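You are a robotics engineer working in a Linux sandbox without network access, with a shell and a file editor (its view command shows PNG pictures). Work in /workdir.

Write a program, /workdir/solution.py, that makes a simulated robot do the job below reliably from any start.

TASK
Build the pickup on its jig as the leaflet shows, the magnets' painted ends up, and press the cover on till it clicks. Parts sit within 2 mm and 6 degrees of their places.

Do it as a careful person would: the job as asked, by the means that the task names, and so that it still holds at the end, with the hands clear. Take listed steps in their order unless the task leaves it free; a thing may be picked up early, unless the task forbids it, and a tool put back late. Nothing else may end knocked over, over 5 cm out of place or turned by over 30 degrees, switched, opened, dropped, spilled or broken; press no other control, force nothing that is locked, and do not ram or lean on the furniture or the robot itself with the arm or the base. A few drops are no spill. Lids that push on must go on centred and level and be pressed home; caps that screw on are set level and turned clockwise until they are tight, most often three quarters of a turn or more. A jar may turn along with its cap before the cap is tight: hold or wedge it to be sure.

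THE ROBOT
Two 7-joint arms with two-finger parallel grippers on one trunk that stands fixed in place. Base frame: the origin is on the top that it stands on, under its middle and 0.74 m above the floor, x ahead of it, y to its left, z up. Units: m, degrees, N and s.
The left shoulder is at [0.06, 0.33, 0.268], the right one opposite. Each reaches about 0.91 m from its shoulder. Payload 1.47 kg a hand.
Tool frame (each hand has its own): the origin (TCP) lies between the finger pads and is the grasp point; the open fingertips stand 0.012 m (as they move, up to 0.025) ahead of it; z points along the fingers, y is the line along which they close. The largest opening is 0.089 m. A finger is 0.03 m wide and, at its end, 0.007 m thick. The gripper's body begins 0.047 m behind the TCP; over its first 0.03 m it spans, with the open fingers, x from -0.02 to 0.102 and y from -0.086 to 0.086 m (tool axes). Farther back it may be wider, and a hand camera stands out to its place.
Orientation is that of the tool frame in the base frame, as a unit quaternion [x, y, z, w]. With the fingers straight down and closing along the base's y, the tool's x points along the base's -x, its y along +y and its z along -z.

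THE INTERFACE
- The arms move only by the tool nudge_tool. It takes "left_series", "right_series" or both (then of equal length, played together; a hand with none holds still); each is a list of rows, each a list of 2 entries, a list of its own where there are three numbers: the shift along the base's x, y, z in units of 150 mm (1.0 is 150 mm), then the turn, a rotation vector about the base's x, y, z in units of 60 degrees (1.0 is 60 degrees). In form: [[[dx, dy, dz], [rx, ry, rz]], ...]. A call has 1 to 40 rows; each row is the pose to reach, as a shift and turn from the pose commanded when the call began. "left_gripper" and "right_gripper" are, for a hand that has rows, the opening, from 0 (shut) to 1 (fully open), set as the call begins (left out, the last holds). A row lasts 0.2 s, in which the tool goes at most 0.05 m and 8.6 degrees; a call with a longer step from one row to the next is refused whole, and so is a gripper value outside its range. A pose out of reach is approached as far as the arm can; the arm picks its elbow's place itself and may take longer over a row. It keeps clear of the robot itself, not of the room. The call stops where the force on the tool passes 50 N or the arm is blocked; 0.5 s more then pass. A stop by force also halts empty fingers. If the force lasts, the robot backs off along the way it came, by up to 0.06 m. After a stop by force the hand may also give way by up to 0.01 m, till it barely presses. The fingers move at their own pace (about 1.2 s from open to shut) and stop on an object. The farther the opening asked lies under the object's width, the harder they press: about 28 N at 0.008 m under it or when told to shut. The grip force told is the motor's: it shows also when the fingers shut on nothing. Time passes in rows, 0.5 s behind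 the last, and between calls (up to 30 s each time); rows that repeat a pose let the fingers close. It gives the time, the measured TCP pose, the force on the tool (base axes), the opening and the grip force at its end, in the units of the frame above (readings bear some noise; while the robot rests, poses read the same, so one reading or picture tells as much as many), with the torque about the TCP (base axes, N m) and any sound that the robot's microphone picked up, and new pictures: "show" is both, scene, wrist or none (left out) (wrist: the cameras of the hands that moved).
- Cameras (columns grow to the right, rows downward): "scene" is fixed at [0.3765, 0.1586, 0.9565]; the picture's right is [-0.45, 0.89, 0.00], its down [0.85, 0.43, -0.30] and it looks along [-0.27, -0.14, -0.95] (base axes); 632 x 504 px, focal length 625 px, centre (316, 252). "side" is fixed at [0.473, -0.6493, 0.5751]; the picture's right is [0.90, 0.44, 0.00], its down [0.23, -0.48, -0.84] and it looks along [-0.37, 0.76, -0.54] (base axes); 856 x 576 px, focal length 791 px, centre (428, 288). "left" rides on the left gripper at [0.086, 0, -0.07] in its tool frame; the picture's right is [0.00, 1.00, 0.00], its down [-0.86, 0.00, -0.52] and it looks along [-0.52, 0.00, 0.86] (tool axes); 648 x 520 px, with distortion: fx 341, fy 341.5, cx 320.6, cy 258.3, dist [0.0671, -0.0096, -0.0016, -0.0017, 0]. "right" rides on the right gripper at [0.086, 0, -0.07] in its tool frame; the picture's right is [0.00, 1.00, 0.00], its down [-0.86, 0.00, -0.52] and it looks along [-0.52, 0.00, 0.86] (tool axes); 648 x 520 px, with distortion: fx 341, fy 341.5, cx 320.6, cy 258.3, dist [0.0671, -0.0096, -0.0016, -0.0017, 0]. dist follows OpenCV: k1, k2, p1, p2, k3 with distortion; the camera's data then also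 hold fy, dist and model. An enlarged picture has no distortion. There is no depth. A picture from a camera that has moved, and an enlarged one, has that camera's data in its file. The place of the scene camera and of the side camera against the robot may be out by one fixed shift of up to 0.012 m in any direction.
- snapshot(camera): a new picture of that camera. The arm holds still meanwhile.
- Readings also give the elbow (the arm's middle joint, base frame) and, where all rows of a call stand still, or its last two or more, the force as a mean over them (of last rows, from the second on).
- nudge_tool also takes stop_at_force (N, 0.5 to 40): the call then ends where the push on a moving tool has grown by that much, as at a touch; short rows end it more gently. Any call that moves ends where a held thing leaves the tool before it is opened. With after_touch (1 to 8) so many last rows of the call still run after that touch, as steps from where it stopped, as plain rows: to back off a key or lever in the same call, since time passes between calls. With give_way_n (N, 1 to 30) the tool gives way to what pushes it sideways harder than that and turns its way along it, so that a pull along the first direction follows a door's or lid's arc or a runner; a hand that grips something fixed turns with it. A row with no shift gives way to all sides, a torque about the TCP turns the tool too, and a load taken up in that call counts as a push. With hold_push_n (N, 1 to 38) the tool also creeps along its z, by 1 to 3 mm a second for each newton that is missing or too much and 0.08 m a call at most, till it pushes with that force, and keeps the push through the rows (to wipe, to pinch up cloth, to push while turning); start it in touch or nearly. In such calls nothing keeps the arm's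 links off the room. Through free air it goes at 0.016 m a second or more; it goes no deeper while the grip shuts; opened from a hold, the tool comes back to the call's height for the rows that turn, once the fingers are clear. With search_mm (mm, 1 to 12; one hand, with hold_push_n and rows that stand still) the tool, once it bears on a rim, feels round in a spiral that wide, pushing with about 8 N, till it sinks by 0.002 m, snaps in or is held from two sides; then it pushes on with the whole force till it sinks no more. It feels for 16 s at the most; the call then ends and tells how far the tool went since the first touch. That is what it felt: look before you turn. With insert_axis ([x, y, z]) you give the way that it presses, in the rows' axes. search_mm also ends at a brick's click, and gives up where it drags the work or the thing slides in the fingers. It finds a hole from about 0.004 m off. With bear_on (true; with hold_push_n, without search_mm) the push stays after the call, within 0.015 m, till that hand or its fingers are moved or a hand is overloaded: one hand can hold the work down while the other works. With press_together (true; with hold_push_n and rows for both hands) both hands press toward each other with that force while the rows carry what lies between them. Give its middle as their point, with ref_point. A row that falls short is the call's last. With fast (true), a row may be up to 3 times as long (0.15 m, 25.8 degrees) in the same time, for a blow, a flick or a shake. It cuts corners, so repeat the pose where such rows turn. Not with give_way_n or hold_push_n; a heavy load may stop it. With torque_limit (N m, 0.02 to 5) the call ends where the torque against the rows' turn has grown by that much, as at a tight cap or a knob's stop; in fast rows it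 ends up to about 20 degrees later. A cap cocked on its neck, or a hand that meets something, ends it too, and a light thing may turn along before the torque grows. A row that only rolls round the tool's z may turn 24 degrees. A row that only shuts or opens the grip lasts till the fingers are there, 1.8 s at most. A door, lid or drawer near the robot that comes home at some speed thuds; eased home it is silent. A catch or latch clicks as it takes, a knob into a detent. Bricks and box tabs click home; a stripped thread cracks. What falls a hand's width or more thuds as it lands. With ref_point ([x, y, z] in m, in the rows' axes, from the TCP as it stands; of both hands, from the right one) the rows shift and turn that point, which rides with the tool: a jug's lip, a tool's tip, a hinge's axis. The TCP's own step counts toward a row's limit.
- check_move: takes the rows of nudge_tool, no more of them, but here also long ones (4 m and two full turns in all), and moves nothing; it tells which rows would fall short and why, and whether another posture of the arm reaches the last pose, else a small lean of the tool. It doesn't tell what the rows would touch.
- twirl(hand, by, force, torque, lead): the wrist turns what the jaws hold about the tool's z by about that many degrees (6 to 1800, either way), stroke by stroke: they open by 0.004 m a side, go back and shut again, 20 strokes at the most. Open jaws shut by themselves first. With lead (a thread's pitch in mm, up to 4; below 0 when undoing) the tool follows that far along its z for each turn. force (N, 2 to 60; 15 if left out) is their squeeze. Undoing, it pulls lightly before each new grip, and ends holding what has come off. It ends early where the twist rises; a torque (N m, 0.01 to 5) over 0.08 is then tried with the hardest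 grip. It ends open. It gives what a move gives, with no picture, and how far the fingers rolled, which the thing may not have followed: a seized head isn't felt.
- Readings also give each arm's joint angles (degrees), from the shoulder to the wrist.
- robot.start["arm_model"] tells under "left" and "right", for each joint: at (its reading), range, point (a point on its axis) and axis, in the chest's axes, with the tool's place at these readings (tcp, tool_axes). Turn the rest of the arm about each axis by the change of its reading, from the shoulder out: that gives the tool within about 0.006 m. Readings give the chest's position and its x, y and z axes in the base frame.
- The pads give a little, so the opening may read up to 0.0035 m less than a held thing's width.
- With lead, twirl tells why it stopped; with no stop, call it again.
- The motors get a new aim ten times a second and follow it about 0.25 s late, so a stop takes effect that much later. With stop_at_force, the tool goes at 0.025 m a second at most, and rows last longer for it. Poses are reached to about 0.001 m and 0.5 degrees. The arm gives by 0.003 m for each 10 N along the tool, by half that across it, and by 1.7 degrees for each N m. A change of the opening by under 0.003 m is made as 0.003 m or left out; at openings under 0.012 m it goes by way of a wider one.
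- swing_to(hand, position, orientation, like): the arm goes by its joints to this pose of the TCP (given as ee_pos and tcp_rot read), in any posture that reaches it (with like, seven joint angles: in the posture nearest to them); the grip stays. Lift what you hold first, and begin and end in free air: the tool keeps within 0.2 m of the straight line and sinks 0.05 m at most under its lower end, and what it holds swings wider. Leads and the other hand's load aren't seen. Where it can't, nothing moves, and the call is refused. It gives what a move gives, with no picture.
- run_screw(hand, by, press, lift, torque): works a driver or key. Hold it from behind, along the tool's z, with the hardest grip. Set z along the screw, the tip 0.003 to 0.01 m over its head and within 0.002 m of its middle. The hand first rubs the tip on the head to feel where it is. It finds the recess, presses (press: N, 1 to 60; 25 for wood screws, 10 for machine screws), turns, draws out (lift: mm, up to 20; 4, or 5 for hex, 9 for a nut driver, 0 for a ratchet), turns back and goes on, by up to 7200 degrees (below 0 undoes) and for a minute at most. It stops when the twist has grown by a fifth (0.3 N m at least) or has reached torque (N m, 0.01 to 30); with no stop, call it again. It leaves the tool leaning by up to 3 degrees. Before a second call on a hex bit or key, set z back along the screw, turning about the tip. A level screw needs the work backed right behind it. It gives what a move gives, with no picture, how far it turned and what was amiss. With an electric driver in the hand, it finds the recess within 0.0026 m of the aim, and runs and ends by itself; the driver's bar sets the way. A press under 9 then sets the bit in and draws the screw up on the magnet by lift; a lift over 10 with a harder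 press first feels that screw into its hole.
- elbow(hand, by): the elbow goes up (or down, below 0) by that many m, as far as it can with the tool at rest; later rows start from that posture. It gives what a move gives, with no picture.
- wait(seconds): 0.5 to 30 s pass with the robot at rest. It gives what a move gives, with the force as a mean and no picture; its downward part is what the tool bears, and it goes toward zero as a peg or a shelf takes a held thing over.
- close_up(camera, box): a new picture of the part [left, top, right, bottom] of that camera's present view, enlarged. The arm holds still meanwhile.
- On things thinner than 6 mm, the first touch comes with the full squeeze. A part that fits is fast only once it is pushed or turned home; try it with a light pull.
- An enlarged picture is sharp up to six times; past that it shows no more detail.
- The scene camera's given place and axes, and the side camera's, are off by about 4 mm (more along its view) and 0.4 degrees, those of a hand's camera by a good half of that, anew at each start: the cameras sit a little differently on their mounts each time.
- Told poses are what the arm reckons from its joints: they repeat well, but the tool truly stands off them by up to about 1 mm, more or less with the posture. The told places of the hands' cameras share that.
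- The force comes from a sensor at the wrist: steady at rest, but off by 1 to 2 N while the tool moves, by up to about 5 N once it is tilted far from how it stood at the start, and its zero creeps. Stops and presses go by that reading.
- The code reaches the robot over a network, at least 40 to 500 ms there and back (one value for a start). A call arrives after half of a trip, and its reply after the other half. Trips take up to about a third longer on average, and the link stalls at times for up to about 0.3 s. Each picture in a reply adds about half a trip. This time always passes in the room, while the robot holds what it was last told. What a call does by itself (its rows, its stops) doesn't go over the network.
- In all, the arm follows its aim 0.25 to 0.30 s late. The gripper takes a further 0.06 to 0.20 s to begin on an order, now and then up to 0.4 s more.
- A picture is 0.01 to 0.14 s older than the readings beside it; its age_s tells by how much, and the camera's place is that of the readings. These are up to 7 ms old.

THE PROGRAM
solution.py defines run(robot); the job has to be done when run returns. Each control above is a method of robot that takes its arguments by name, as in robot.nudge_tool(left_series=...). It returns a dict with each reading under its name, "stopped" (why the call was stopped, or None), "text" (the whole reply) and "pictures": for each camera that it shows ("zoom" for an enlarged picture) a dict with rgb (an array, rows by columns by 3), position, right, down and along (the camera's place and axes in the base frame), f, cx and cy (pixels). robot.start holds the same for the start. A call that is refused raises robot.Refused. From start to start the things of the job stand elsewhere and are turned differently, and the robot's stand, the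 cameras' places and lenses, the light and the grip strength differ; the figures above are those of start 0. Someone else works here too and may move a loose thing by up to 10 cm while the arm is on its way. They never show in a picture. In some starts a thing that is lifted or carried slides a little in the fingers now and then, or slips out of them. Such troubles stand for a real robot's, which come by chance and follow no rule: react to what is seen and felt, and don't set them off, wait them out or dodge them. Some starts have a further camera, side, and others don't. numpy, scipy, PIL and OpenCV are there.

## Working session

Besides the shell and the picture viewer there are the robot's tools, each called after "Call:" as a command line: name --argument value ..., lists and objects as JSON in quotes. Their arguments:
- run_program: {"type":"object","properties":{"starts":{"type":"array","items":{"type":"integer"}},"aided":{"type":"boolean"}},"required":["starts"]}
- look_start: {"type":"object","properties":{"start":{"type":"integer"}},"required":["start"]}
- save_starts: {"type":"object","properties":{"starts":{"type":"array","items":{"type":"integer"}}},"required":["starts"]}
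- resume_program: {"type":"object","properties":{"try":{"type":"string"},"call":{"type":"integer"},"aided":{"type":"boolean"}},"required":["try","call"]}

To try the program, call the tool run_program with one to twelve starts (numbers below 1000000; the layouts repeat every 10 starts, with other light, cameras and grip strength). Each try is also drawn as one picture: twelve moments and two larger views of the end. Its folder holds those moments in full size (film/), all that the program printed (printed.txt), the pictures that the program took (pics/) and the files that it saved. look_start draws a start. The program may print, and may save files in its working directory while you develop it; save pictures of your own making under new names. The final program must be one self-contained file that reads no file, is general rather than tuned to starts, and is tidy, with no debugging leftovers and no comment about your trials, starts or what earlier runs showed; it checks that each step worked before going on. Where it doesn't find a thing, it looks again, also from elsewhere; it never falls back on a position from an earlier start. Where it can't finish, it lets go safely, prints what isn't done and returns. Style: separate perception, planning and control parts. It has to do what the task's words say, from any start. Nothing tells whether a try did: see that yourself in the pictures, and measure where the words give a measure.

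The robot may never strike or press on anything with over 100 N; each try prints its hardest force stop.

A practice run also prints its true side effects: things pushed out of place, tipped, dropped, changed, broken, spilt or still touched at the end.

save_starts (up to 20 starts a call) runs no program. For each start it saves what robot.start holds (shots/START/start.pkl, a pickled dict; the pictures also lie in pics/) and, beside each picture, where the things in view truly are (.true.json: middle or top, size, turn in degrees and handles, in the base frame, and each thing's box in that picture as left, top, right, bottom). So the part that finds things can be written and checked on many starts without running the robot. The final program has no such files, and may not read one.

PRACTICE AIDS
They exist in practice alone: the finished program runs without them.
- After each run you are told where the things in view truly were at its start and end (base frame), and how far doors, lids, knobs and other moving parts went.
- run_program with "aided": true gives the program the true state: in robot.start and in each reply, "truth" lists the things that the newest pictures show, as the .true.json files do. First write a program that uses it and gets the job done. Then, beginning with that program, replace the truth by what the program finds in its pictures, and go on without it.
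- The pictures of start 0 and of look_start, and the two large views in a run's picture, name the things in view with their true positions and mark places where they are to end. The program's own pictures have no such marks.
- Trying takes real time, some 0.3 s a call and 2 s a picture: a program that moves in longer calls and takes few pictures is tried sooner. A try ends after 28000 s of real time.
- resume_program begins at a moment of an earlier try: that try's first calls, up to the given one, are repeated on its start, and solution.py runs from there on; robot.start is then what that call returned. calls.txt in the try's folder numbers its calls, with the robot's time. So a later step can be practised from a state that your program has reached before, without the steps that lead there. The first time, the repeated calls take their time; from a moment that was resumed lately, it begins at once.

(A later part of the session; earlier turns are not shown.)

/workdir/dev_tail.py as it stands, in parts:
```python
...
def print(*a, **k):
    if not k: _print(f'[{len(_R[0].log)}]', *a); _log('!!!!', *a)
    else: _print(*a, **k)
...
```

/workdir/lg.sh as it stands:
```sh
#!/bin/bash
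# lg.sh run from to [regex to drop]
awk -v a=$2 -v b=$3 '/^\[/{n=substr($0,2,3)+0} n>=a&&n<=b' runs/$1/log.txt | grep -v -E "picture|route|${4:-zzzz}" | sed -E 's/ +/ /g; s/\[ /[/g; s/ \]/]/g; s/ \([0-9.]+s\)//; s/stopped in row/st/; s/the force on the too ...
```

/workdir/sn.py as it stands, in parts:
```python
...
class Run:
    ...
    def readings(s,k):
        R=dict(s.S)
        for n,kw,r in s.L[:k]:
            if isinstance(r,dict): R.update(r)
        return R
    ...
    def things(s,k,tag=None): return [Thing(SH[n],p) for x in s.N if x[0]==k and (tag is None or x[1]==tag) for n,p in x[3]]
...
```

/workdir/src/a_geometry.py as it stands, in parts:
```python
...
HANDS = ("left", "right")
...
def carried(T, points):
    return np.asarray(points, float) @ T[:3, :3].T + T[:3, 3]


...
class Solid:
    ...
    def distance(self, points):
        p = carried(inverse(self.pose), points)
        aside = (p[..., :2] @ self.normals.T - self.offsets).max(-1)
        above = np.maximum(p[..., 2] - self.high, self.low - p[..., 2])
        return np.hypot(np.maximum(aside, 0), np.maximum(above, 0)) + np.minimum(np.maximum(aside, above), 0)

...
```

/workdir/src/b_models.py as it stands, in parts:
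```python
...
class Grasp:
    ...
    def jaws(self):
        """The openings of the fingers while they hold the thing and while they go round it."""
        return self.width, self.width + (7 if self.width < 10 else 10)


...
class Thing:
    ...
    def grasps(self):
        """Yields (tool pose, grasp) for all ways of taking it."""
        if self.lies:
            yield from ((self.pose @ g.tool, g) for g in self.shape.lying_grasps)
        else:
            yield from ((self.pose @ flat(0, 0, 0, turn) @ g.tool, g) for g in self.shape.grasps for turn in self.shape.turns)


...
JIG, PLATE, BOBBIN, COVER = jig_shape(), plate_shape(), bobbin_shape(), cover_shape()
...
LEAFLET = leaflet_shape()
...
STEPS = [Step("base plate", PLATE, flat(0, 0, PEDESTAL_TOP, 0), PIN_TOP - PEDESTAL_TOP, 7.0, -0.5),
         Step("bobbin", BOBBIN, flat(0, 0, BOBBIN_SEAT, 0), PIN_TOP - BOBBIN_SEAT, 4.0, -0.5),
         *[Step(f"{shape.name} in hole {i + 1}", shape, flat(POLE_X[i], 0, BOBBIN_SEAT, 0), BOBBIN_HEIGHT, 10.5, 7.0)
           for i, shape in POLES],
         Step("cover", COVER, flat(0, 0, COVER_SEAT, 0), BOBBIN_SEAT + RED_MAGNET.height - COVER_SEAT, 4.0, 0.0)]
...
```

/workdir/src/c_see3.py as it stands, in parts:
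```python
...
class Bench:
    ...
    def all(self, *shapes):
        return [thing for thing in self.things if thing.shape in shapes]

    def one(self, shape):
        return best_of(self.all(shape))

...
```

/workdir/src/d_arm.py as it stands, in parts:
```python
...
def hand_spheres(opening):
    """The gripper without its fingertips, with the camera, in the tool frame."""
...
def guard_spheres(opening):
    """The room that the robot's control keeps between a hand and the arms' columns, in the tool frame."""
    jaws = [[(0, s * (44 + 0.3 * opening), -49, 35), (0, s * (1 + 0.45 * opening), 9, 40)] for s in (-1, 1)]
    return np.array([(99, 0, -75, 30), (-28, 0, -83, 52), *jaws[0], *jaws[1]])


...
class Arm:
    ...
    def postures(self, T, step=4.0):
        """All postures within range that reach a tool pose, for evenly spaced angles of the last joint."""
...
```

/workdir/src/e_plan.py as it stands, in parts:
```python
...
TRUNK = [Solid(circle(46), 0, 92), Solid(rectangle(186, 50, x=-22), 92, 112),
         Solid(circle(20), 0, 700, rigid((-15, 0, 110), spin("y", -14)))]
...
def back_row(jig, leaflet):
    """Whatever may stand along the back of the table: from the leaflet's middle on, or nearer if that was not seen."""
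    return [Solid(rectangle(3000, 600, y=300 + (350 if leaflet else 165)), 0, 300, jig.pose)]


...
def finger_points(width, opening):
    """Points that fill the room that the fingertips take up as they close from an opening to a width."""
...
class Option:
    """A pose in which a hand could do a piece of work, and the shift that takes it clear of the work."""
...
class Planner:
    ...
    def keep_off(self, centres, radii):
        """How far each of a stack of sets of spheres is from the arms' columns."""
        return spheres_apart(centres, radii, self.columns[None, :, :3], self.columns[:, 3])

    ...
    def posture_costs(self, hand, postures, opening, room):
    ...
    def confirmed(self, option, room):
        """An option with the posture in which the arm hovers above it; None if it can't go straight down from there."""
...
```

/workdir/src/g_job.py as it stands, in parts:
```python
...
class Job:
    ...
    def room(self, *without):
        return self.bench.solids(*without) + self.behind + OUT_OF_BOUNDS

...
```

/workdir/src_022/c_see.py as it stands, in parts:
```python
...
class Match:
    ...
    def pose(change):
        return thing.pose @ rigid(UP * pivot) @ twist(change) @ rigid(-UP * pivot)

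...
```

Call:
run_program --starts '[0,2,3,5,6,7,9,4]' --aided true

```text
start 0: the program ran to its end; ended at 1390 s after 631 calls; force stops 0; side effects: none; picture: runs/024_start0/film.png
truly, at the start (base frame, m): copper base plate middle [0.188, -0.175, 0.018], turned 92.0 degrees; wound bobbin middle [0.113, -0.235, 0.017], turned 162.0 degrees; blue-tipped pole magnet middle [0.219, -0.036, 0.01], turned 3.0 degrees; red-tipped pole magnet middle [0.166, 0.228, 0.011], turned -4.0 degrees; red-tipped pole magnet middle [0.165, 0.171, 0.011], turned 44.0 degrees; blue-tipped pole magnet middle [0.075, 0.136, 0.01], turned -132.0 degrees; blue-tipped pole magnet middle [0.123, 0.216, 0.02], turned -90.0 degrees; pickup cover middle [0.023, -0.14, 0.013], turned -77.0 degrees; pickup parts board middle [0.125, -0.178, 0.009], turned 92.0 degrees; pickup jig middle [0.133, -0.03, 0.019], turned 90.0 degrees; magnet rack middle [0.123, 0.18, 0.009], turned 90.0 degrees
truly, at the end (base frame, m): copper base plate middle [0.137, -0.03, 0.028], turned 90.0 degrees; wound bobbin middle [0.137, -0.03, 0.037], turned 89.0 degrees; blue-tipped pole magnet middle [0.133, -0.045, 0.039], turned 46.0 degrees; red-tipped pole magnet middle [0.133, -0.025, 0.04], turned 74.0 degrees; red-tipped pole magnet middle [0.133, -0.035, 0.04], turned 24.0 degrees; blue-tipped pole magnet middle [0.133, -0.055, 0.039], turned -132.0 degrees; blue-tipped pole magnet middle [0.133, -0.014, 0.039], turned -75.0 degrees; pickup cover middle [0.023, -0.14, 0.013], turned -77.0 degrees
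[29] base plate: no clear way for the left arm
[174] blue magnet in hole 5: no clear way for the right arm
[285] cover: no way of taking it
[321] cover: no way of taking it
[348] cover: no way of taking it
[389] cover: no way of taking it
[437] cover: no way of taking it
[493] cover: no way of taking it
[527] cover: no way of taking it
[559] cover: no way of taking it
[590] cover: no way of taking it
[626] cover: no way of taking it
[626] Stopped: gave up on the cover. Not done: cover.
[631] real 2194 cpu 463 sim 1390.0

start 2: the program ran to its end; ended at 392 s after 261 calls; force stops 0; side effects: none; picture: runs/024_start2/film.png
truly, at the start (base frame, m): copper base plate middle [0.124, 0.197, 0.018], turned -90.0 degrees; wound bobbin middle [0.213, 0.226, 0.017], turned 74.0 degrees; blue-tipped pole magnet middle [0.109, -0.151, 0.01], turned 13.0 degrees; blue-tipped pole magnet middle [0.212, -0.156, 0.01], turned -39.0 degrees; red-tipped pole magnet middle [0.136, -0.121, 0.011], turned -144.0 degrees; red-tipped pole magnet middle [0.206, -0.209, 0.011], turned -61.0 degrees; blue-tipped pole magnet middle [0.177, -0.168, 0.02], turned 90.0 degrees; blue-tipped pole magnet middle [0.14, -0.169, 0.01], turned 1.0 degrees; pickup cover middle [0.299, 0.155, 0.013], turned -163.0 degrees; pickup leaflet middle [0.501, -0.013, 0.133], turned -95.0 degrees; magnet rack middle [0.177, -0.18, 0.009], turned -90.0 degrees; pickup parts board middle [0.187, 0.197, 0.009], turned -90.0 degrees; yellow patch lead middle [0.403, -0.516, 0.003]; blue patch lead middle [0.321, -0.516, 0.003]; pickup jig middle [0.167, 0.03, 0.019], turned -90.0 degrees; red patch lead middle [0.239, -0.517, 0.003]
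truly, at the end (base frame, m): copper base plate middle [0.163, 0.03, 0.028], turned -90.0 degrees; wound bobbin middle [0.163, 0.03, 0.037], turned -90.0 degrees; blue-tipped pole magnet middle [0.167, 0.046, 0.039], turned -43.0 degrees; blue-tipped pole magnet middle [0.167, 0.004, 0.039], turned 136.0 degrees; red-tipped pole magnet middle [0.167, 0.035, 0.04], turned -166.0 degrees; red-tipped pole magnet middle [0.167, 0.025, 0.04], turned -14.0 degrees; blue-tipped pole magnet middle [0.167, 0.056, 0.039], turned 105.0 degrees; blue-tipped pole magnet middle [0.167, 0.014, 0.039], turned 97.0 degrees; pickup cover middle [0.167, 0.03, 0.039], turned 90.0 degrees
[261] real 646 cpu 62 sim 392.2

start 3: the program ran to its end; ended at 463 s after 262 calls; force stops 0; side effects: none; picture: runs/024_start3/film.png
truly, at the start (base frame, m): copper base plate middle [0.114, 0.12, 0.018], turned -90.0 degrees; wound bobbin middle [0.171, 0.171, 0.017], turned 96.0 degrees; blue-tipped pole magnet middle [0.118, -0.195, 0.01], turned 172.0 degrees; blue-tipped pole magnet middle [0.227, -0.328, 0.01], turned 171.0 degrees; red-tipped pole magnet middle [0.209, -0.232, 0.011], turned -23.0 degrees; red-tipped pole magnet middle [0.177, -0.34, 0.021], turned 90.0 degrees; blue-tipped pole magnet middle [0.177, -0.268, 0.02], turned 90.0 degrees; blue-tipped pole magnet middle [0.177, -0.316, 0.02], turned 90.0 degrees; pickup cover middle [0.286, 0.097, 0.011], turned 84.0 degrees; pickup leaflet middle [0.502, -0.035, 0.133], turned -84.0 degrees; red plug middle [0.219, -0.7, 0.006], turned 90.0 degrees; red plug middle [0.259, -0.7, 0.006], turned 86.0 degrees; blue plug middle [0.301, -0.7, 0.006], turned 125.0 degrees; red patch lead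 middle [0.239, -0.617, 0.003]; blue plug middle [0.341, -0.7, 0.006], turned 87.0 degrees; blue patch lead middle [0.321, -0.616, 0.003]
truly, at the end (base frame, m): copper base plate middle [0.163, -0.07, 0.028], turned -90.0 degrees; wound bobbin middle [0.163, -0.07, 0.037], turned -90.0 degrees; blue-tipped pole magnet middle [0.167, -0.055, 0.039], turned 129.0 degrees; blue-tipped pole magnet middle [0.167, -0.086, 0.039], turned 115.0 degrees; red-tipped pole magnet middle [0.167, -0.065, 0.04], turned 20.0 degrees; red-tipped pole magnet middle [0.167, -0.075, 0.04], turned -15.0 degrees; blue-tipped pole magnet middle [0.167, -0.044, 0.039], turned 105.0 degrees; blue-tipped pole magnet middle [0.167, -0.096, 0.039], turned -15.0 degrees; pickup cover middle [0.167, -0.07, 0.039], turned 90.0 degrees
[262] real 715 cpu 64 sim 462.5

start 5: the program ran to its end; ended at 619 s after 331 calls; force stops 0; side effects: none; picture: runs/024_start5/film.png
truly, at the start (base frame, m): copper base plate middle [0.116, 0.054, 0.018], turned -93.0 degrees; wound bobbin middle [0.18, 0.05, 0.017], turned -93.0 degrees; blue-tipped pole magnet middle [0.28, -0.29, 0.01], turned -118.0 degrees; blue-tipped pole magnet middle [0.153, -0.347, 0.01], turned 29.0 degrees; red-tipped pole magnet middle [0.214, -0.308, 0.011], turned 69.0 degrees; red-tipped pole magnet middle [0.215, -0.366, 0.011], turned -122.0 degrees; blue-tipped pole magnet middle [0.184, -0.318, 0.02], turned 89.0 degrees; blue-tipped pole magnet middle [0.139, -0.381, 0.01], turned 173.0 degrees; pickup cover middle [0.241, 0.047, 0.016], turned -93.0 degrees; pickup leaflet middle [0.462, -0.066, 0.133], turned -83.0 degrees; red plug middle [0.219, -0.75, 0.006], turned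 90.0 degrees; red plug middle [0.259, -0.75, 0.006], turned 86.0 degrees; red patch lead middle [0.239, -0.667, 0.003]; blue plug middle [0.301, -0.75, 0.006], turned 125.0 degrees; blue patch lead middle [0.321, -0.666, 0.003]; blue plug middle [0.341, -0.75, 0.006], turned 87.0 degrees
truly, at the end (base frame, m): copper base plate middle [0.163, -0.12, 0.028], turned -90.0 degrees; wound bobbin middle [0.163, -0.12, 0.037], turned -90.0 degrees; blue-tipped pole magnet middle [0.166, -0.105, 0.039], turned -135.0 degrees; blue-tipped pole magnet middle [0.153, -0.347, 0.01], turned 29.0 degrees; red-tipped pole magnet middle [0.166, -0.126, 0.04], turned -9.0 degrees; red-tipped pole magnet middle [0.166, -0.115, 0.04], turned -46.0 degrees; blue-tipped pole magnet middle [0.166, -0.136, 0.039], turned 134.0 degrees; blue-tipped pole magnet middle [0.139, -0.381, 0.01], turned 173.0 degrees; pickup cover middle [0.241, 0.047, 0.016], turned -93.0 degrees
[221] blue magnet in hole 1: the right hand fell short of its pose
[231] blue magnet in hole 1: the right hand fell short of its pose
[245] blue magnet in hole 1: the right hand fell short of its pose
[256] blue magnet in hole 1: the right hand fell short of its pose
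[267] blue magnet in hole 1: the right hand fell short of its pose
[279] blue magnet in hole 1: the right hand fell short of its pose
[298] blue magnet in hole 1: the right hand fell short of its pose
[305] blue magnet in hole 1: the right hand fell short of its pose
[315] blue magnet in hole 1: the right hand fell short of its pose
[326] blue magnet in hole 1: the right hand fell short of its pose
[326] Stopped: gave up on the blue magnet in hole 1. Not done: blue magnet in hole 1, blue magnet in hole 6, cover.
[331] real 899 cpu 98 sim 619.0

start 6: the program ran to its end; ended at 459 s after 261 calls; force stops 0; side effects: none; picture: runs/024_start6/film.png
truly, at the start (base frame, m): copper base plate middle [0.115, 0.2, 0.018], turned -100.0 degrees; wound bobbin middle [0.178, 0.189, 0.017], turned -100.0 degrees; blue-tipped pole magnet middle [0.236, -0.279, 0.01], turned -100.0 degrees; blue-tipped pole magnet middle [0.136, -0.214, 0.01], turned 140.0 degrees; red-tipped pole magnet middle [0.227, -0.163, 0.011], turned 157.0 degrees; red-tipped pole magnet middle [0.141, -0.169, 0.003], turned -90.0 degrees; blue-tipped pole magnet middle [0.219, -0.194, 0.01], turned 11.0 degrees; blue-tipped pole magnet middle [0.177, -0.216, 0.02], turned 90.0 degrees; pickup cover middle [0.28, 0.139, 0.014], turned 164.0 degrees; pickup leaflet middle [0.504, 0.052, 0.133], turned -77.0 degrees; pickup jig middle [0.167, 0.03, 0.019], turned -90.0 degrees; pickup parts board middle [0.177, 0.189, 0.009], turned -100.0 degrees; magnet rack middle [0.177, -0.18, 0.009], turned -90.0 degrees; yellow patch lead middle [0.403, -0.516, 0.003]; blue patch lead middle [0.321, -0.516, 0.003]
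truly, at the end (base frame, m): copper base plate middle [0.163, 0.03, 0.028], turned -90.0 degrees; wound bobbin middle [0.163, 0.03, 0.037], turned -90.0 degrees; blue-tipped pole magnet middle [0.167, 0.045, 0.039], turned 45.0 degrees; blue-tipped pole magnet middle [0.167, 0.004, 0.039], turned -175.0 degrees; red-tipped pole magnet middle [0.167, 0.035, 0.04], turned -136.0 degrees; red-tipped pole magnet middle [0.167, 0.024, 0.04], turned -115.0 degrees; blue-tipped pole magnet middle [0.167, 0.014, 0.039], turned -78.0 degrees; blue-tipped pole magnet middle [0.167, 0.056, 0.039], turned 90.0 degrees; pickup cover middle [0.167, 0.03, 0.039], turned 90.0 degrees
[261] real 755 cpu 61 sim 458.7

start 7: the program ran to its end; ended at 538 s after 318 calls; force stops 0; side effects: none; picture: runs/024_start7/film.png
truly, at the start (base frame, m): copper base plate middle [0.107, 0.146, 0.018], turned -79.0 degrees; wound bobbin middle [0.172, 0.192, 0.017], turned 72.0 degrees; blue-tipped pole magnet middle [0.288, -0.131, 0.01], turned 28.0 degrees; blue-tipped pole magnet middle [0.218, -0.263, 0.003], turned -175.0 degrees; red-tipped pole magnet middle [0.199, -0.218, 0.021], turned 69.0 degrees; red-tipped pole magnet middle [0.207, -0.194, 0.021], turned 82.0 degrees; blue-tipped pole magnet middle [0.205, -0.286, 0.01], turned -102.0 degrees; blue-tipped pole magnet middle [0.173, -0.285, 0.02], turned 69.0 degrees; pickup cover middle [0.282, 0.179, 0.013], turned -120.0 degrees; pickup leaflet middle [0.499, -0.031, 0.133], turned -76.0 degrees; magnet rack middle [0.186, -0.252, 0.009], turned -111.0 degrees; pickup jig middle [0.167, -0.02, 0.019], turned -90.0 degrees; pickup parts board middle [0.169, 0.158, 0.009], turned -79.0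 degrees; yellow patch lead middle [0.403, -0.566, 0.003]; blue patch lead middle [0.321, -0.566, 0.003]
truly, at the end (base frame, m): copper base plate middle [0.164, -0.021, 0.028], turned -90.0 degrees; wound bobbin middle [0.164, -0.02, 0.037], turned -90.0 degrees; blue-tipped pole magnet middle [0.168, -0.005, 0.039], turned 15.0 degrees; blue-tipped pole magnet middle [0.168, -0.047, 0.039], turned -27.0 degrees; red-tipped pole magnet middle [0.168, -0.016, 0.04], turned 75.0 degrees; red-tipped pole magnet middle [0.168, -0.026, 0.04], turned 57.0 degrees; blue-tipped pole magnet middle [0.168, -0.036, 0.039], turned -146.0 degrees; blue-tipped pole magnet middle [0.168, 0.006, 0.039], turned 62.0 degrees; pickup cover middle [0.168, -0.02, 0.039], turned -90.0 degrees
[202] blue magnet in hole 6: it had to be set down for another grasp
[318] real 899 cpu 85 sim 537.7

start 9: the program ran to its end; ended at 635 s after 400 calls; force stops 0; side effects: none; picture: runs/024_start9/film.png
truly, at the start (base frame, m): copper base plate middle [0.117, 0.088, 0.018], turned -88.0 degrees; wound bobbin middle [0.181, 0.09, 0.017], turned -88.0 degrees; blue-tipped pole magnet middle [0.099, -0.22, 0.01], turned 129.0 degrees; blue-tipped pole magnet middle [0.208, -0.333, 0.01], turned -140.0 degrees; red-tipped pole magnet middle [0.135, -0.225, 0.011], turned 116.0 degrees; red-tipped pole magnet middle [0.225, -0.312, 0.011], turned -142.0 degrees; blue-tipped pole magnet middle [0.145, -0.268, 0.01], turned 119.0 degrees; blue-tipped pole magnet middle [0.141, -0.247, 0.01], turned 18.0 degrees; pickup cover middle [0.31, 0.057, 0.012], turned 31.0 degrees; pickup leaflet middle [0.505, -0.114, 0.133], turned -80.0 degrees; yellow patch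 lead middle [0.403, -0.616, 0.003]; blue patch lead middle [0.321, -0.616, 0.003]; red patch lead middle [0.239, -0.617, 0.003]; yellow plug middle [0.383, -0.7, 0.006], turned 96.0 degrees; blue plug middle [0.341, -0.7, 0.006], turned 87.0 degrees; yellow plug middle [0.423, -0.7, 0.006], turned 65.0 degrees
truly, at the end (base frame, m): copper base plate middle [0.163, -0.07, 0.028], turned -90.0 degrees; wound bobbin middle [0.163, -0.071, 0.037], turned -90.0 degrees; blue-tipped pole magnet middle [0.167, -0.045, 0.039], turned 166.0 degrees; blue-tipped pole magnet middle [0.167, -0.055, 0.039], turned -64.0 degrees; red-tipped pole magnet middle [0.167, -0.076, 0.04], turned 15.0 degrees; red-tipped pole magnet middle [0.166, -0.066, 0.04], turned -103.0 degrees; blue-tipped pole magnet middle [0.167, -0.097, 0.039], turned 68.0 degrees; blue-tipped pole magnet middle [0.166, -0.086, 0.039], turned -79.0 degrees; pickup cover middle [0.167, -0.071, 0.039], turned -90.0 degrees
[103] red magnet in hole 4: stopped in row 3 (left hand): the held thing left the tool; the commanded pose is now the measured one
[169] blue magnet in hole 2: stopped (left hand): the held thing left the tool; the commanded pose is now the measured one
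[247] blue magnet in hole 1: the left hand fell short of its pose
[283] blue magnet in hole 6: the left hand fell short of its pose
[300] blue magnet in hole 6: the left hand fell short of its pose
[317] blue magnet in hole 6: the right hand fell short of its pose
[400] real 1022 cpu 117 sim 635.1

start 4: the program ran to its end; ended at 357 s after 245 calls; force stops 0; side effects: none; picture: runs/024_start4/film.png
truly, at the start (base frame, m): copper base plate middle [0.108, 0.179, 0.018], turned -92.0 degrees; wound bobbin middle [0.172, 0.177, 0.017], turned -92.0 degrees; blue-tipped pole magnet middle [0.082, 0.063, 0.01], turned 96.0 degrees; blue-tipped pole magnet middle [0.177, -0.192, 0.02], turned 90.0 degrees; red-tipped pole magnet middle [0.223, -0.13, 0.011], turned 86.0 degrees; red-tipped pole magnet middle [0.142, -0.16, 0.011], turned -116.0 degrees; blue-tipped pole magnet middle [0.212, -0.185, 0.01], turned 80.0 degrees; blue-tipped pole magnet middle [0.22, -0.225, 0.01], turned -120.0 degrees; pickup cover middle [0.284, 0.126, 0.007], turned -119.0 degrees; pickup leaflet middle [0.483, 0.055, 0.133], turned -94.0 degrees; magnet rack middle [0.177, -0.18, 0.009], turned -90.0 degrees; pickup parts board middle [0.171, 0.177, 0.009], turned -92.0 degrees; pickup jig middle [0.167, 0.03, 0.019], turned -90.0 degrees; blue patch lead middle [0.321, -0.516, 0.003]
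truly, at the end (base frame, m): copper base plate middle [0.163, 0.03, 0.028], turned -90.0 degrees; wound bobbin middle [0.163, 0.031, 0.037], turned -90.0 degrees; blue-tipped pole magnet middle [0.167, 0.005, 0.039], turned 77.0 degrees; blue-tipped pole magnet middle [0.166, 0.046, 0.039], turned 46.0 degrees; red-tipped pole magnet middle [0.167, 0.036, 0.04], turned 126.0 degrees; red-tipped pole magnet middle [0.167, 0.025, 0.04], turned 14.0 degrees; blue-tipped pole magnet middle [0.167, 0.057, 0.039], turned 52.0 degrees; blue-tipped pole magnet middle [0.167, 0.015, 0.039], turned 178.0 degrees; pickup cover middle [0.167, 0.031, 0.039], turned -90.0 degrees
[245] real 579 cpu 70 sim 356.9
```

```bash
cd /workdir && awk '/^\[/{n=substr($0,2,3)+0} (n>=272&&n<=321)' runs/024_start0/log.txt | grep -E "cover|plan_pick|look_closer|!!!!" | sed -E 's/ +/ /g' | cut -c1-160 | head -20; echo; ./lg.sh 024_start5 210 222 "^ <|review"; grep -E "fell short" -B1 runs/024_start5/log.txt | grep nudge | sed -E 's/ +/ /g' | cut -c1-260 | tail -9
```

```text
[281 546] plan_pick None (0.4s)
 <cover [ 26.1 -140.6 7.1] y103 t25.3 s0.99/1.00 err[ 0.1 -0.6 0.4] tt25> (0.6s)
[285 553] look_closer None (0.9s)
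[285 553] plan_pick None (0.4s)
[285 553] plan_pick None (0.4s)
[285 553] !!!! cover: no way of taking it
 <cover [ 26.4 -142.3 7.1] y103 t25.7 s0.98/1.00 err[ 0.4 -2.4 0.4] tt25> (1.3s)
 <cover [ 26.4 -142.3 7.1] y103 t25.7 s0.98/1.00 err[ 0.4 -2.4 0.4] tt25> (2.4s)
[316 618] plan_pick None (0.4s)
 <cover [ 26.6 -139.7 7. ] y103 t25.1 s0.99/0.99 err[0.7 0.3 0.4] tt25> (0.6s)
[321 638] look_closer None (1.0s)
[321 638] plan_pick None (0.4s)
[321 638] plan_pick None (0.4s)
[321 638] !!!! cover: no way of taking it

[210 370] swing l [254. -106.2 624.5] w 13.5 F [-1. 1.2 0.7] [85 -7 -11 70 -13 86 60] dq 4 
[211 373] swing l [59.8 195.6 841.3] w 13.5 F [-0.2 1.3 0.4] [89 -30 -1 41 2 110 -1] dq 2 
[211 373] explore 14
[212 376] swing r [81.5 -139.2 898.2] w 12.7 F [-0.6 0.3 -0.5] [89 -39 -16 68 36 77 -26] dq 1 
[213 381] swing r [275.5 -118.3 880.9] w 12.7 F [-0.3 -0.2 -0.5] [171 -47 -4 41 120 -64 -171] dq 120 
[214 382] swing r [294.8 -63.8 744.7] w 12.7 F [-0.3 -0.2 -0.6] [145 -47 -22 70 126 -66 -159] dq 1 
[215 385] swing r [404.4 -116.5 501.7] w 12.7 F [-0.2 -0.3 -0.7] [118 -47 -40 98 133 -67 -148] dq 1 
[216 387] swing r [375.8 -303.5 252.9] w 12.7 F [0.2 0. -0.2] [92 -47 -59 127 140 -68 -137] dq 1 
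[217 389] swing r [145.4 -384.4 120.] w 12.7 F [0.2 0.2 -0.8] [65 -47 -77 156 148 -69 -125] dq 2 
[218 391] nudge r [144.8 -385.8 120.] w 12.7 F [-0.1 -0.3 -0.3] [65 -47 -77 156 148 -70 -125] 
 <rack [184.7 -330.3 0.] y89 t0.1 s0.99/0.67 err[0.7 -0.3 -0.5] tt0>
 <blue m [139.2 -381. -0.] y89 t0.0 s0.99/1.00 err[0.2 -0. -0.5] tt0>
 <blue m [153.1 -346.5 -0.] y89 t0.0 s0.99/0.74 err[0.1 0.5 -0.5] tt0>
[219 391] follow_up <opt right c170 [146.5 -385.5 36.4] lean27 yaw-31 g40 [65 -45 -77 155 148 -69 -126]>
[220 394] nudge r [145.2 -385.9 110.1] w 12.7 F [-0.3 -0.3 -0.1] [67 -47 -80 156 146 -68 -124] right hand out of reach, approached as far as the arm can: row 1 (row 1: the arm would meet the
[221 395] nudge r [145.4 -386. 108.3] w 12.7 F [0. 0.3 -0.3] [67 -47 -80 156 146 -68 -124] right hand out of reach, approached as far as the arm can: row 1 (row 1: the arm would meet the rob
[221 395] !!!! blue magnet in hole 1: the right hand fell short of its pose
[221 395] plan_pick <opt right c176 [149.3 -387.2 36.3] lean50 yaw149 g57 [38 -41 -73 156 -23 94 -150]>
[222 397] nudge r [145.2 -386. 120.1] w 12.7 F [-0.3 -0.1 -0.5] [65 -47 -77 156 148 -70 -125] 
[222 397] explore 18
[231 414] nudge r [ 149.4 -387.4 100.5] w 12.7 F [-0.1 0.3 -0.2] [ 41 -38 -77 157 -24 90 -151] right hand out of reach, approached as far as the arm can: row 1 (row 1: the arm would meet the robot's body; short by 0.021 m and 0.0 degrees)
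[245 451] nudge r [ 145.1 -385.2 108.4] w 12.7 F [ 0. -0.1 -0.1] [ 52 33 -98 154 -154 -61 137] right hand out of reach, approached as far as the arm can: row 1 (row 1: the arm would meet the robot's body; short by 0.025 m and 0.0 degrees)
[256 471] nudge r [ 148.7 -387.2 101.7] w 12.7 F [-0.1 0. -0.2] [ 76 37 -104 157 22 89 151] right hand out of reach, approached as far as the arm can: row 1 (row 1: the arm would meet the robot's body; short by 0.022 m and 0.0 degrees)
[267 491] nudge r [ 146. -385.6 108.5] w 12.7 F [ 0.1 0.4 -0.4] [ 52 27 -96 154 -159 -59 145] right hand out of reach, approached as far as the arm can: row 1 (row 1: the arm would meet the robot's body; short by 0.025 m and 0.0 degrees)
[279 512] nudge r [ 148.4 -387.4 100.2] w 12.7 F [-0.1 0.2 -0.4] [ 68 74 -94 154 39 108 125] right hand out of reach, approached as far as the arm can: row 1 (row 1: the arm would meet the robot's body; short by 0.021 m and 0.0 degrees)
[298 552] nudge r [ 145.6 -385.8 108.3] w 12.7 F [ 0.4 0. -0.1] [ 46 60 -102 158 -140 -74 111] right hand out of reach, approached as far as the arm can: row 1 (row 1: the arm would meet the robot's body; short by 0.025 m and 0.0 degrees)
[305 564] nudge r [ 147.7 -387.1 101.8] w 12.7 F [-0.1 0.2 -0.2] [ 22 47 -65 141 -155 -73 -42] right hand out of reach, approached as far as the arm can: row 1 (row 1: the arm would meet the robot's body; short by 0.022 m and 0.0 degrees)
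[315 587] nudge r [ 145.3 -386. 108.8] w 12.7 F [ 0.6 -0.1 -0.3] [ 51 32 -97 154 -155 -61 138] right hand out of reach, approached as far as the arm can: row 1 (row 1: the arm would meet the robot's body; short by 0.017 m and 0.0 degrees)
[326 609] nudge r [ 146.6 -389.6 100.3] w 12.7 F [ 0.1 -0.2 -0.5] [ 64 45 -100 156 30 94 148] right hand out of reach, approached as far as the arm can: row 1 (row 1: the arm would meet the robot's body; short by 0.021 m and 0.0 degrees)
```

```bash
cd /workdir && grep -E "fell short" -B1 runs/024_start9/log.txt | grep nudge | sed -E 's/ +/ /g' | cut -c1-260;  grep -E "REFUSED" runs/024_start*/log.txt | cut -c6-30 | awk '{print $1}' | cut -d/ -f1 | uniq -c; grep -c leant runs/024_start*/log.txt | tr '\n' ' '
```

```text
[247 409] nudge l [ 144.8 -267.5 106.1] w 12.9 F [-0.4 0.1 0.7] [66 39 9 84 22 67 63] left hand out of reach, approached as far as the arm can: row 1 (row 1: the arm would meet the robot's body; short by 0.023 m and 0.0 degrees)
[283 466] nudge l [ 146.1 -268. 105.7] w 12.9 F [-0.5 0.4 0.2] [66 40 9 83 22 67 63] left hand out of reach, approached as far as the arm can: row 1 (row 1: the arm would meet the robot's body; short by 0.022 m and 0.0 degrees)
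[300 492] nudge l [ 149.7 -268. 98.8] w 12.9 F [-0.4 0.6 0.9] [ 29 69 67 78 -22 72 -94] left hand out of reach, approached as far as the arm can: row 1 (row 1: the arm would meet the robot's body; short by 0.018 m and 0.0 degrees)
[317 518] nudge r [ 146.7 -268.2 106.5] w 12.9 F [ 0.3 -0.3 -0.6] [ 101 29 -98 156 -150 -62 153] right hand out of reach, approached as far as the arm can: row 1 (row 1: the arm would meet the robot's body; short by 0.023 m and 0.0 degrees)
      5 024_start0
      1 024_start2
      2 024_start3
      4 024_start5
      3 024_start7
runs/024_start0/log.txt:0 runs/024_start2/log.txt:0 runs/024_start3/log.txt:0 runs/024_start4/log.txt:0 runs/024_start5/log.txt:0 runs/024_start6/log.txt:0 runs/024_start7/log.txt:0 runs/024_start9/log.txt:2 
```

```bash
cd /workdir && cat > why.py <<'E'
exec(open('sn.py').read().split("if __name__")[0])
class Dummy:
    class Refused(Exception): pass
def job_at(run,k,built):
    R=Run(run); r=Dummy(); r.start=R.S; J=Job(r); kk=max(x[0] for x in R.N if x[0]<=k and x[1]=='review'); J.bench.things=R.things(kk,'review'); J.bench.built=STEPS[:built]
    J.hands.readings.update(R.readings(k)); J.behind=back_row(J.bench.one(JIG),J.bench.one(LEAFLET)); return J
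def why(J,thing,room=None):
    P=J.planner; room=room or J.room(thing)
    for tool,g in thing.grasps():
        tips,sp=carried(tool,finger_points(*g.jaws)),hand_spheres(g.jaws[1]); c=carried(tool,sp[:,:3]); gs=guard_spheres(g.jaws[1])
        ko=P.keep_off(carried(tool,gs[None,:,:3]),gs[:,3])[0]; fr=min([tips[:,2].min()]+[s.distance(tips).min() for s in room+TRUNK]); hr=min([(c[:,2]-sp[:,3]).min()]+[(s.distance(c)-sp[:,3]).min() for s in room+TRUNK])
        row=[ko,fr,hr]; txt=''
        if ko>3 and fr>0.2 and hr>0:
            for h in HANDS:
                Q=P.arms[h].postures(tool,6.); cost=P.posture_costs(h,Q,g.jaws[1],room) if len(Q) else np.array([np.inf])
                ok=[q for q in Q[np.argsort(cost)[:np.isfinite(cost).sum()]][:8] if P.confirmed(Option(h,tool,0,g.jaws,thing.way_out,posture=q),room)]
                txt+=f' {h[0]}:{len(Q)}/{np.isfinite(cost).sum()}/{len(ok)} c{cost.min():.0f}'
        yield g,tool,row,txt
if __name__=='__main__':
    J=job_at(sys.argv[1],int(sys.argv[2]),int(sys.argv[3])); thing=J.bench.all(STEPS[int(sys.argv[3])].shape)[0]; print(thing.pose.round(2))
    L=sorted(why(J,thing),key=lambda x:-min(x[2][0]-3,5*(x[2][1]-0.2),x[2][2]))
    for g,tool,row,txt in L[:int(sys.argv[4])]: print(f'w{g.width} c{g.cost:.0f}',tool[:3,3].round(),'z',tool[:3,2].round(1),'x',tool[:3,0].round(1),np.round(row,1),txt)
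E
python3 why.py 024_start0 285 8 14; python3 sn.py 024_start0 285
```

```text
[[  -0.22   -0.88   -0.43   26.12]
 [   0.97   -0.25   -0.   -140.56]
 [  -0.11   -0.41    0.9     7.11]
 [   0.      0.      0.      1.  ]]
w71.3 c89 [  13. -141.   33.] z [ 0.  -0.1 -1. ] x [1.  0.2 0. ] [ 46.5   9.5 -18.7] 
w71.3 c89 [  13. -141.   33.] z [ 0.  -0.1 -1. ] x [1.  0.2 0. ] [ 46.5   9.5 -18.7] 
w19.7 c70 [  19. -165.   37.] z [ 0.1  0.7 -0.7] x [-0.5  0.7  0.6] [ -9.2   1.6 -29.5] 
w19.7 c70 [  19. -165.   37.] z [ 0.1  0.7 -0.7] x [-0.5  0.7  0.6] [ -9.2   1.6 -29.5] 
w19.7 c78 [  17. -165.   40.] z [ 0.1  0.7 -0.7] x [-0.5  0.7  0.6] [ -8.4   4.9 -31.1] 
w19.7 c78 [  17. -165.   40.] z [ 0.1  0.7 -0.7] x [-0.5  0.7  0.6] [ -8.4   4.9 -31.1] 
w19.7 c54 [  16. -152.   35.] z [ 0.1  0.7 -0.7] x [-0.5  0.7  0.6] [  4.3   0.1 -32.8] 
w19.7 c54 [  16. -152.   35.] z [ 0.1  0.7 -0.7] x [-0.5  0.7  0.6] [  4.3   0.1 -32.8] 
w19.7 c42 [  17. -161.   38.] z [ 0.2  0.6 -0.8] x [-0.4  0.8  0.4] [  4.7   2.3 -33.9] 
w19.7 c42 [  17. -161.   38.] z [ 0.2  0.6 -0.8] x [-0.4  0.8  0.4] [  4.7   2.3 -33.9] 
w19.7 c62 [  14. -152.   39.] z [ 0.1  0.7 -0.7] x [-0.5  0.7  0.6] [  5.1   3.4 -34.4] 
w19.7 c62 [  14. -152.   39.] z [ 0.1  0.7 -0.7] x [-0.5  0.7  0.6] [  5.1   3.4 -34.4] 
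w19.7 c50 [  16. -161.   41.] z [ 0.2  0.6 -0.8] x [-0.4  0.8  0.4] [  5.9   5.6 -35.5] 
w19.7 c50 [  16. -161.   41.] z [ 0.2  0.6 -0.8] x [-0.4  0.8  0.4] [  5.9   5.6 -35.5] 
```

View /workdir/pics/a.png

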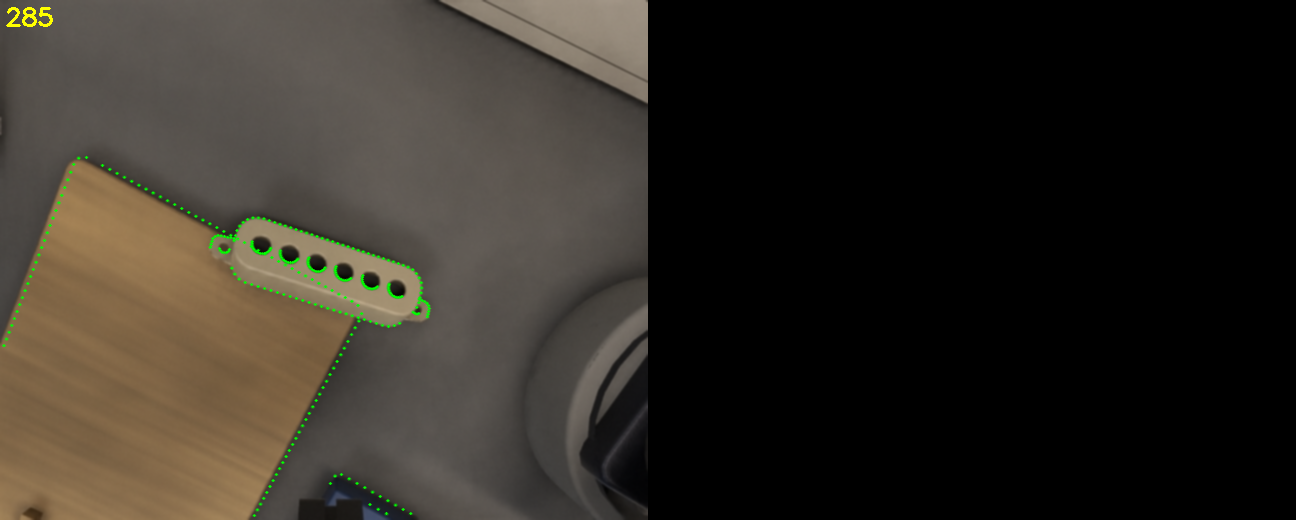

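```bash
cd /workdir && python3 - <<'E'
exec(open('why.py').read().split("if __name__=='__main__':\n    J=")[0])
J=job_at('024_start0',285,8); print(J.bench.one(JIG).pose[:3,3], J.bench.all(LEAFLET), [t.pose.round(1) for t in J.bench.all(LEAFLET)])
E
grep -E "find_leaflet" runs/024_start*/log.txt | cut -c1-140; ./lg.sh 024_start0 14 30 "^ <|review" | cut -c1-150
```

```text
[133.23 -29.66   0.  ] [] []
runs/024_start0/log.txt:[ 22    38] find_leaflet [] (0.8s)
runs/024_start2/log.txt:[ 22    38] find_leaflet [<leafle [405.4 -10.6   2.1] y-95 t0.1 s0.69/0.92>] (1.1s)
runs/024_start3/log.txt:[ 23    49] find_leaflet [<leafle [404.9 -36.4   0.7] y-84 t0.1 s0.71/0.93>] (0.9s)
runs/024_start4/log.txt:[ 22    37] find_leaflet [<leafle [384.8  63.6  -2.5] y-94 t0.0 s0.70/0.95>] (0.7s)
runs/024_start5/log.txt:[ 23    46] find_leaflet [<leafle [362.1 -70.4  -0.6] y-83 t0.0 s0.72/0.92>] (1.0s)
runs/024_start6/log.txt:[ 22    40] find_leaflet [<leafle [409.1  26.   -1.1] y-77 t0.0 s0.71/0.97>] (1.1s)
runs/024_start7/log.txt:[ 22    40] find_leaflet [<leafle [404.1 -47.8   2.9] y-76 t0.1 s0.68/0.97>] (1.2s)
runs/024_start9/log.txt:[ 22    37] find_leaflet [<leafle [ 408.7 -136.2    1.3] y-80 t0.1 s0.75/0.87>] (0.9s)
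[14 23] swing l [116.8 259.6 387.3] w 88.9 F [-0.2 0.1 0.2] [118 -74 -1 136 -19 125 107] dq 8 
[15 25] nudge l [116.4 259.3 387.7] w 39.6 F [-0.2 0.2 0.1] [118 -74 -1 135 -19 125 107] 
[16 25] true_mount [2.4 0.4 -3. -0.4 -0.1 0.1]
[18 32] swing l [77.3 209.3 629.2] w 39.6 F [-0.2 -0.1 -0.2] [101 -52 -1 88 -8 117 51] dq 3 
[19 34] swing l [60. 195.8 840.7] w 39.6 F [-0.5 -0.3 -0.2] [88 -30 -1 40 2 110 -1] dq 2 
[20 36] swing r [66.9 -25.3 614.7] w 40.3 F [0.1 0.1 0.2] [66 -28 6 82 18 106 -64] dq 0 
[21 38] swing r [93.9 -31.3 349.3] w 40.3 F [0.5 0.2 -0.2] [42 -26 13 124 33 102 -126] dq 1 
[22 38] find_leaflet []
 <rack [121.3 179.5 0.] y90 t0.2 s0.98/1.00 err[-1.7 -0.5 -0.5] tt0>
 <red ma [163.7 170.7 0.] y90 t0.0 s1.00/1.00 err[-1.3 -0.3 0.] tt0>
 <red ma [164.6 227.7 -0.] y90 t0.0 s0.91/1.00 err[-1.4 -0.3 -0.] tt0>
 <blue m [121.7 215.5 10.] y90 t0.0 s0.94/0.72 err[-1.3 -0.5 -0.5] tt0>
 <blue m [73.3 135.1 -0.] y90 t0.0 s1.00/1.00 err[-1.6 -0.9 -0.5] tt0>
 <blue m [91.7 197.4 -0.] y90 t0.0 s0.92/0.93 err[-1.3 -0.6 -0.5] tt0>
 <jig [133.5 -32.1 0.] y90 t0.1 s0.80/1.00 err[0.5 -2.1 -1.] tt0>
 <board [126. -180.9 0.] y92 t0.2 s0.80/0.78 err[1. -2.9 -4.5] tt0>
 <rack [123.1 177.8 0.] y90 t0.1 s0.99/0.80 err[0.1 -2.2 -0.5] tt0>
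 <base p [184.9 -176.9 20.5] y92 t1.4 s1.00/1.00 err[1. -1.8 3.3] tt0>
 <cover [26.4 -142.3 7.8] y103 t25.3 s0.98/1.00 err[0.4 -2.3 1.1] tt25>
 <red ma [166.2 225.7 -0.] y90 t0.0 s1.00/1.00 err[0.2 -2.3 -0.] tt0>
 <red ma [165.4 168.9 -0.] y90 t0.0 s1.00/1.00 err[0.4 -2.1 -0.] tt0>
 <blue m [123.2 214. 10.] y90 t0.0 s0.96/0.72 err[0.2 -2. -0.5] tt0>
 <blue m [93.6 195.8 -0.] y90 t0.0 s0.96/0.89 err[0.6 -2.2 -0.5] tt0>
 <blue m [75.3 134. -0.] y90 t0.0 s1.00/1.00 err[0.3 -2. -0.5] tt0>
 <blue m [219.8 -37.9 0.] y90 t0.0 s0.99/1.00 err[0.8 -1.9 -0.5] tt0>
 <jig [133.5 -32.1 0.] y90 t0.1 s0.80/1.00 err[0.5 -2.1 -1.] tt0>
 <board [125.3 -179.5 -0.] y92 t0.1 s0.91/0.90 err[0.3 -1.5 -4.5] tt0>
 <bobbin [111.5 -240.1 7.6] y162 t0.1 s0.81/0.97 err[-0.3 -1.3 -1.9] tt0>
 <base p [184.1 -177.6 22.4] y92 t4.4 s1.00/1.00 err[0.1 -2.4 5.] tt0>
 <cover [26.1 -141.9 8.2] y103 t25.9 s0.99/1.00 err[0. -1.8 1.5] tt25>
 <blue m [219. -37.2 -0.] y90 t0.0 s1.00/1.00 err[-0. -1.2 -0.5] tt0>
[22 38] plan_pick <opt left c131 [189.5 -183.2 46.3] lean33 yaw90 g26 [-137 -75 -98 60 -61 122 -162]>
[23 63] swing r [62.6 -25.4 612.5] w 40.3 F [-0.1 0.2 -0.1] [65 -28 7 82 17 106 -63] dq 1 
[24 65] swing r [59.6 -196.4 841.2] w 40.3 F [0.1 0. -0.4] [88 -30 0 41 2 110 -1] dq 2 
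[24 65] explore 14
[25 71] swing l [331.5 219.5 750.3] w 39.6 F [-0.6 0.1 0.2] [62 -14 -22 39 -10 116 -22] dq 4 
[26 73] swing l [398.7 445.9 682.4] w 39.6 F [0.3 0.2 0.] [40 3 -43 36 -28 124 -42] dq 4 
[27 74] swing l [262. 579. 696.] w 39.6 F [0.3 0.3 0.4] [19 21 -68 33 -42 131 -63] dq 3 
[28 75] swing l [176.5 521.3 742.1] w 39.6 F [0.9 0.2 0.] [-1 38 -93 31 -57 138 -84] dq 2 
[29 79] swing l [270.9 456.1 720.5] w 39.6 F [0.2 0.4 -0.2] [116 -49 -83 29 64 143 -150] dq 140 
[29 79] explore None
[29 79] explore None
[29 79] explore None
[29 79] explore None
[29 79] explore None
[29 79] explore None
[29 79] explore None
[29 79] !!!! base plate: no clear way for the left arm
[29 79] plan_pick <opt right c154 [189.4 -179.6 46.8] lean16 yaw-87 g7 [-23 30 96 144 145 -63 8]>
[30 112] swing l [60.2 196. 840.8] w 39.6 F [-0.1 0.3 -0.3] [87 -30 -1 40 3 110 -2] dq 3 
[30 112] explore 7
```

```bash
cd /workdir && wc -l src/*.py && ls && cat mk.sh && cat lg.sh
```

```text
  170 src/a_geometry.py
  309 src/b_models.py
  181 src/c_see.py
  144 src/c_see2.py
  153 src/c_see3.py
  139 src/d_arm.py
  267 src/e_plan.py
  141 src/f_control.py
  423 src/g_job.py
 1927 total
dev2.py
dev3.py
dev_tail.py
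devlib.py
dims.py
exp1.py
exp10.py
exp11.py
exp12.py
exp2.py
exp3.py
exp4.py
exp5.py
exp6.py
exp7.py
exp8.py
exp9.py
fit0.py
fit1.py
fit2.py
kin.py
lg.sh
lib.py
mk.sh
mont.py
mounts.pkl
o1.txt
o2.txt
ov.py
p.out
pics
plantest.py
pt2.py
pt3.py
q1.pkl
q2.pkl
q3.pkl
q4.pkl
reach.py
runs
sh2.py
shots
sn.py
solution.py
src
src_022
start0
sub.py
t1.py
t10.py
t11.py
t12.py
t13.py
t14.py
t15.py
t16.py
t17.py
t18.py
t19.py
t2.py
t20.py
t21.py
t22.py
t23.py
t24.py
t25.py
t26.py
t27.py
t28.py
t29.py
t29b.py
t3.py
t30.py
t31.py
t32.py
t33.py
t34.py
t35.py
t36.py
t37.py
t38.py
t39.py
t4.py
t40.py
t41.py
t42.py
t43.py
t5.py
t6.py
t7.py
t8.py
t9.py
tr.py
why.py
cd /workdir; cat src/*.py dev_tail.py > solution.py; python3 -m pyflakes solution.py 2>/dev/null | head; python3 -c "import ast;ast.parse(open('solution.py').read())"
#!/bin/bash
# lg.sh run from to [regex to drop]
awk -v a=$2 -v b=$3 '/^\[/{n=substr($0,2,3)+0} n>=a&&n<=b' runs/$1/log.txt | grep -v -E "picture|route|${4:-zzzz}" | sed -E 's/ +/ /g; s/\[ /[/g; s/ \]/]/g; s/ \([0-9.]+s\)//; s/stopped in row/st/; s/the force on the tool changed by as much as was asked.*/touch/' | cut -c1-190
```

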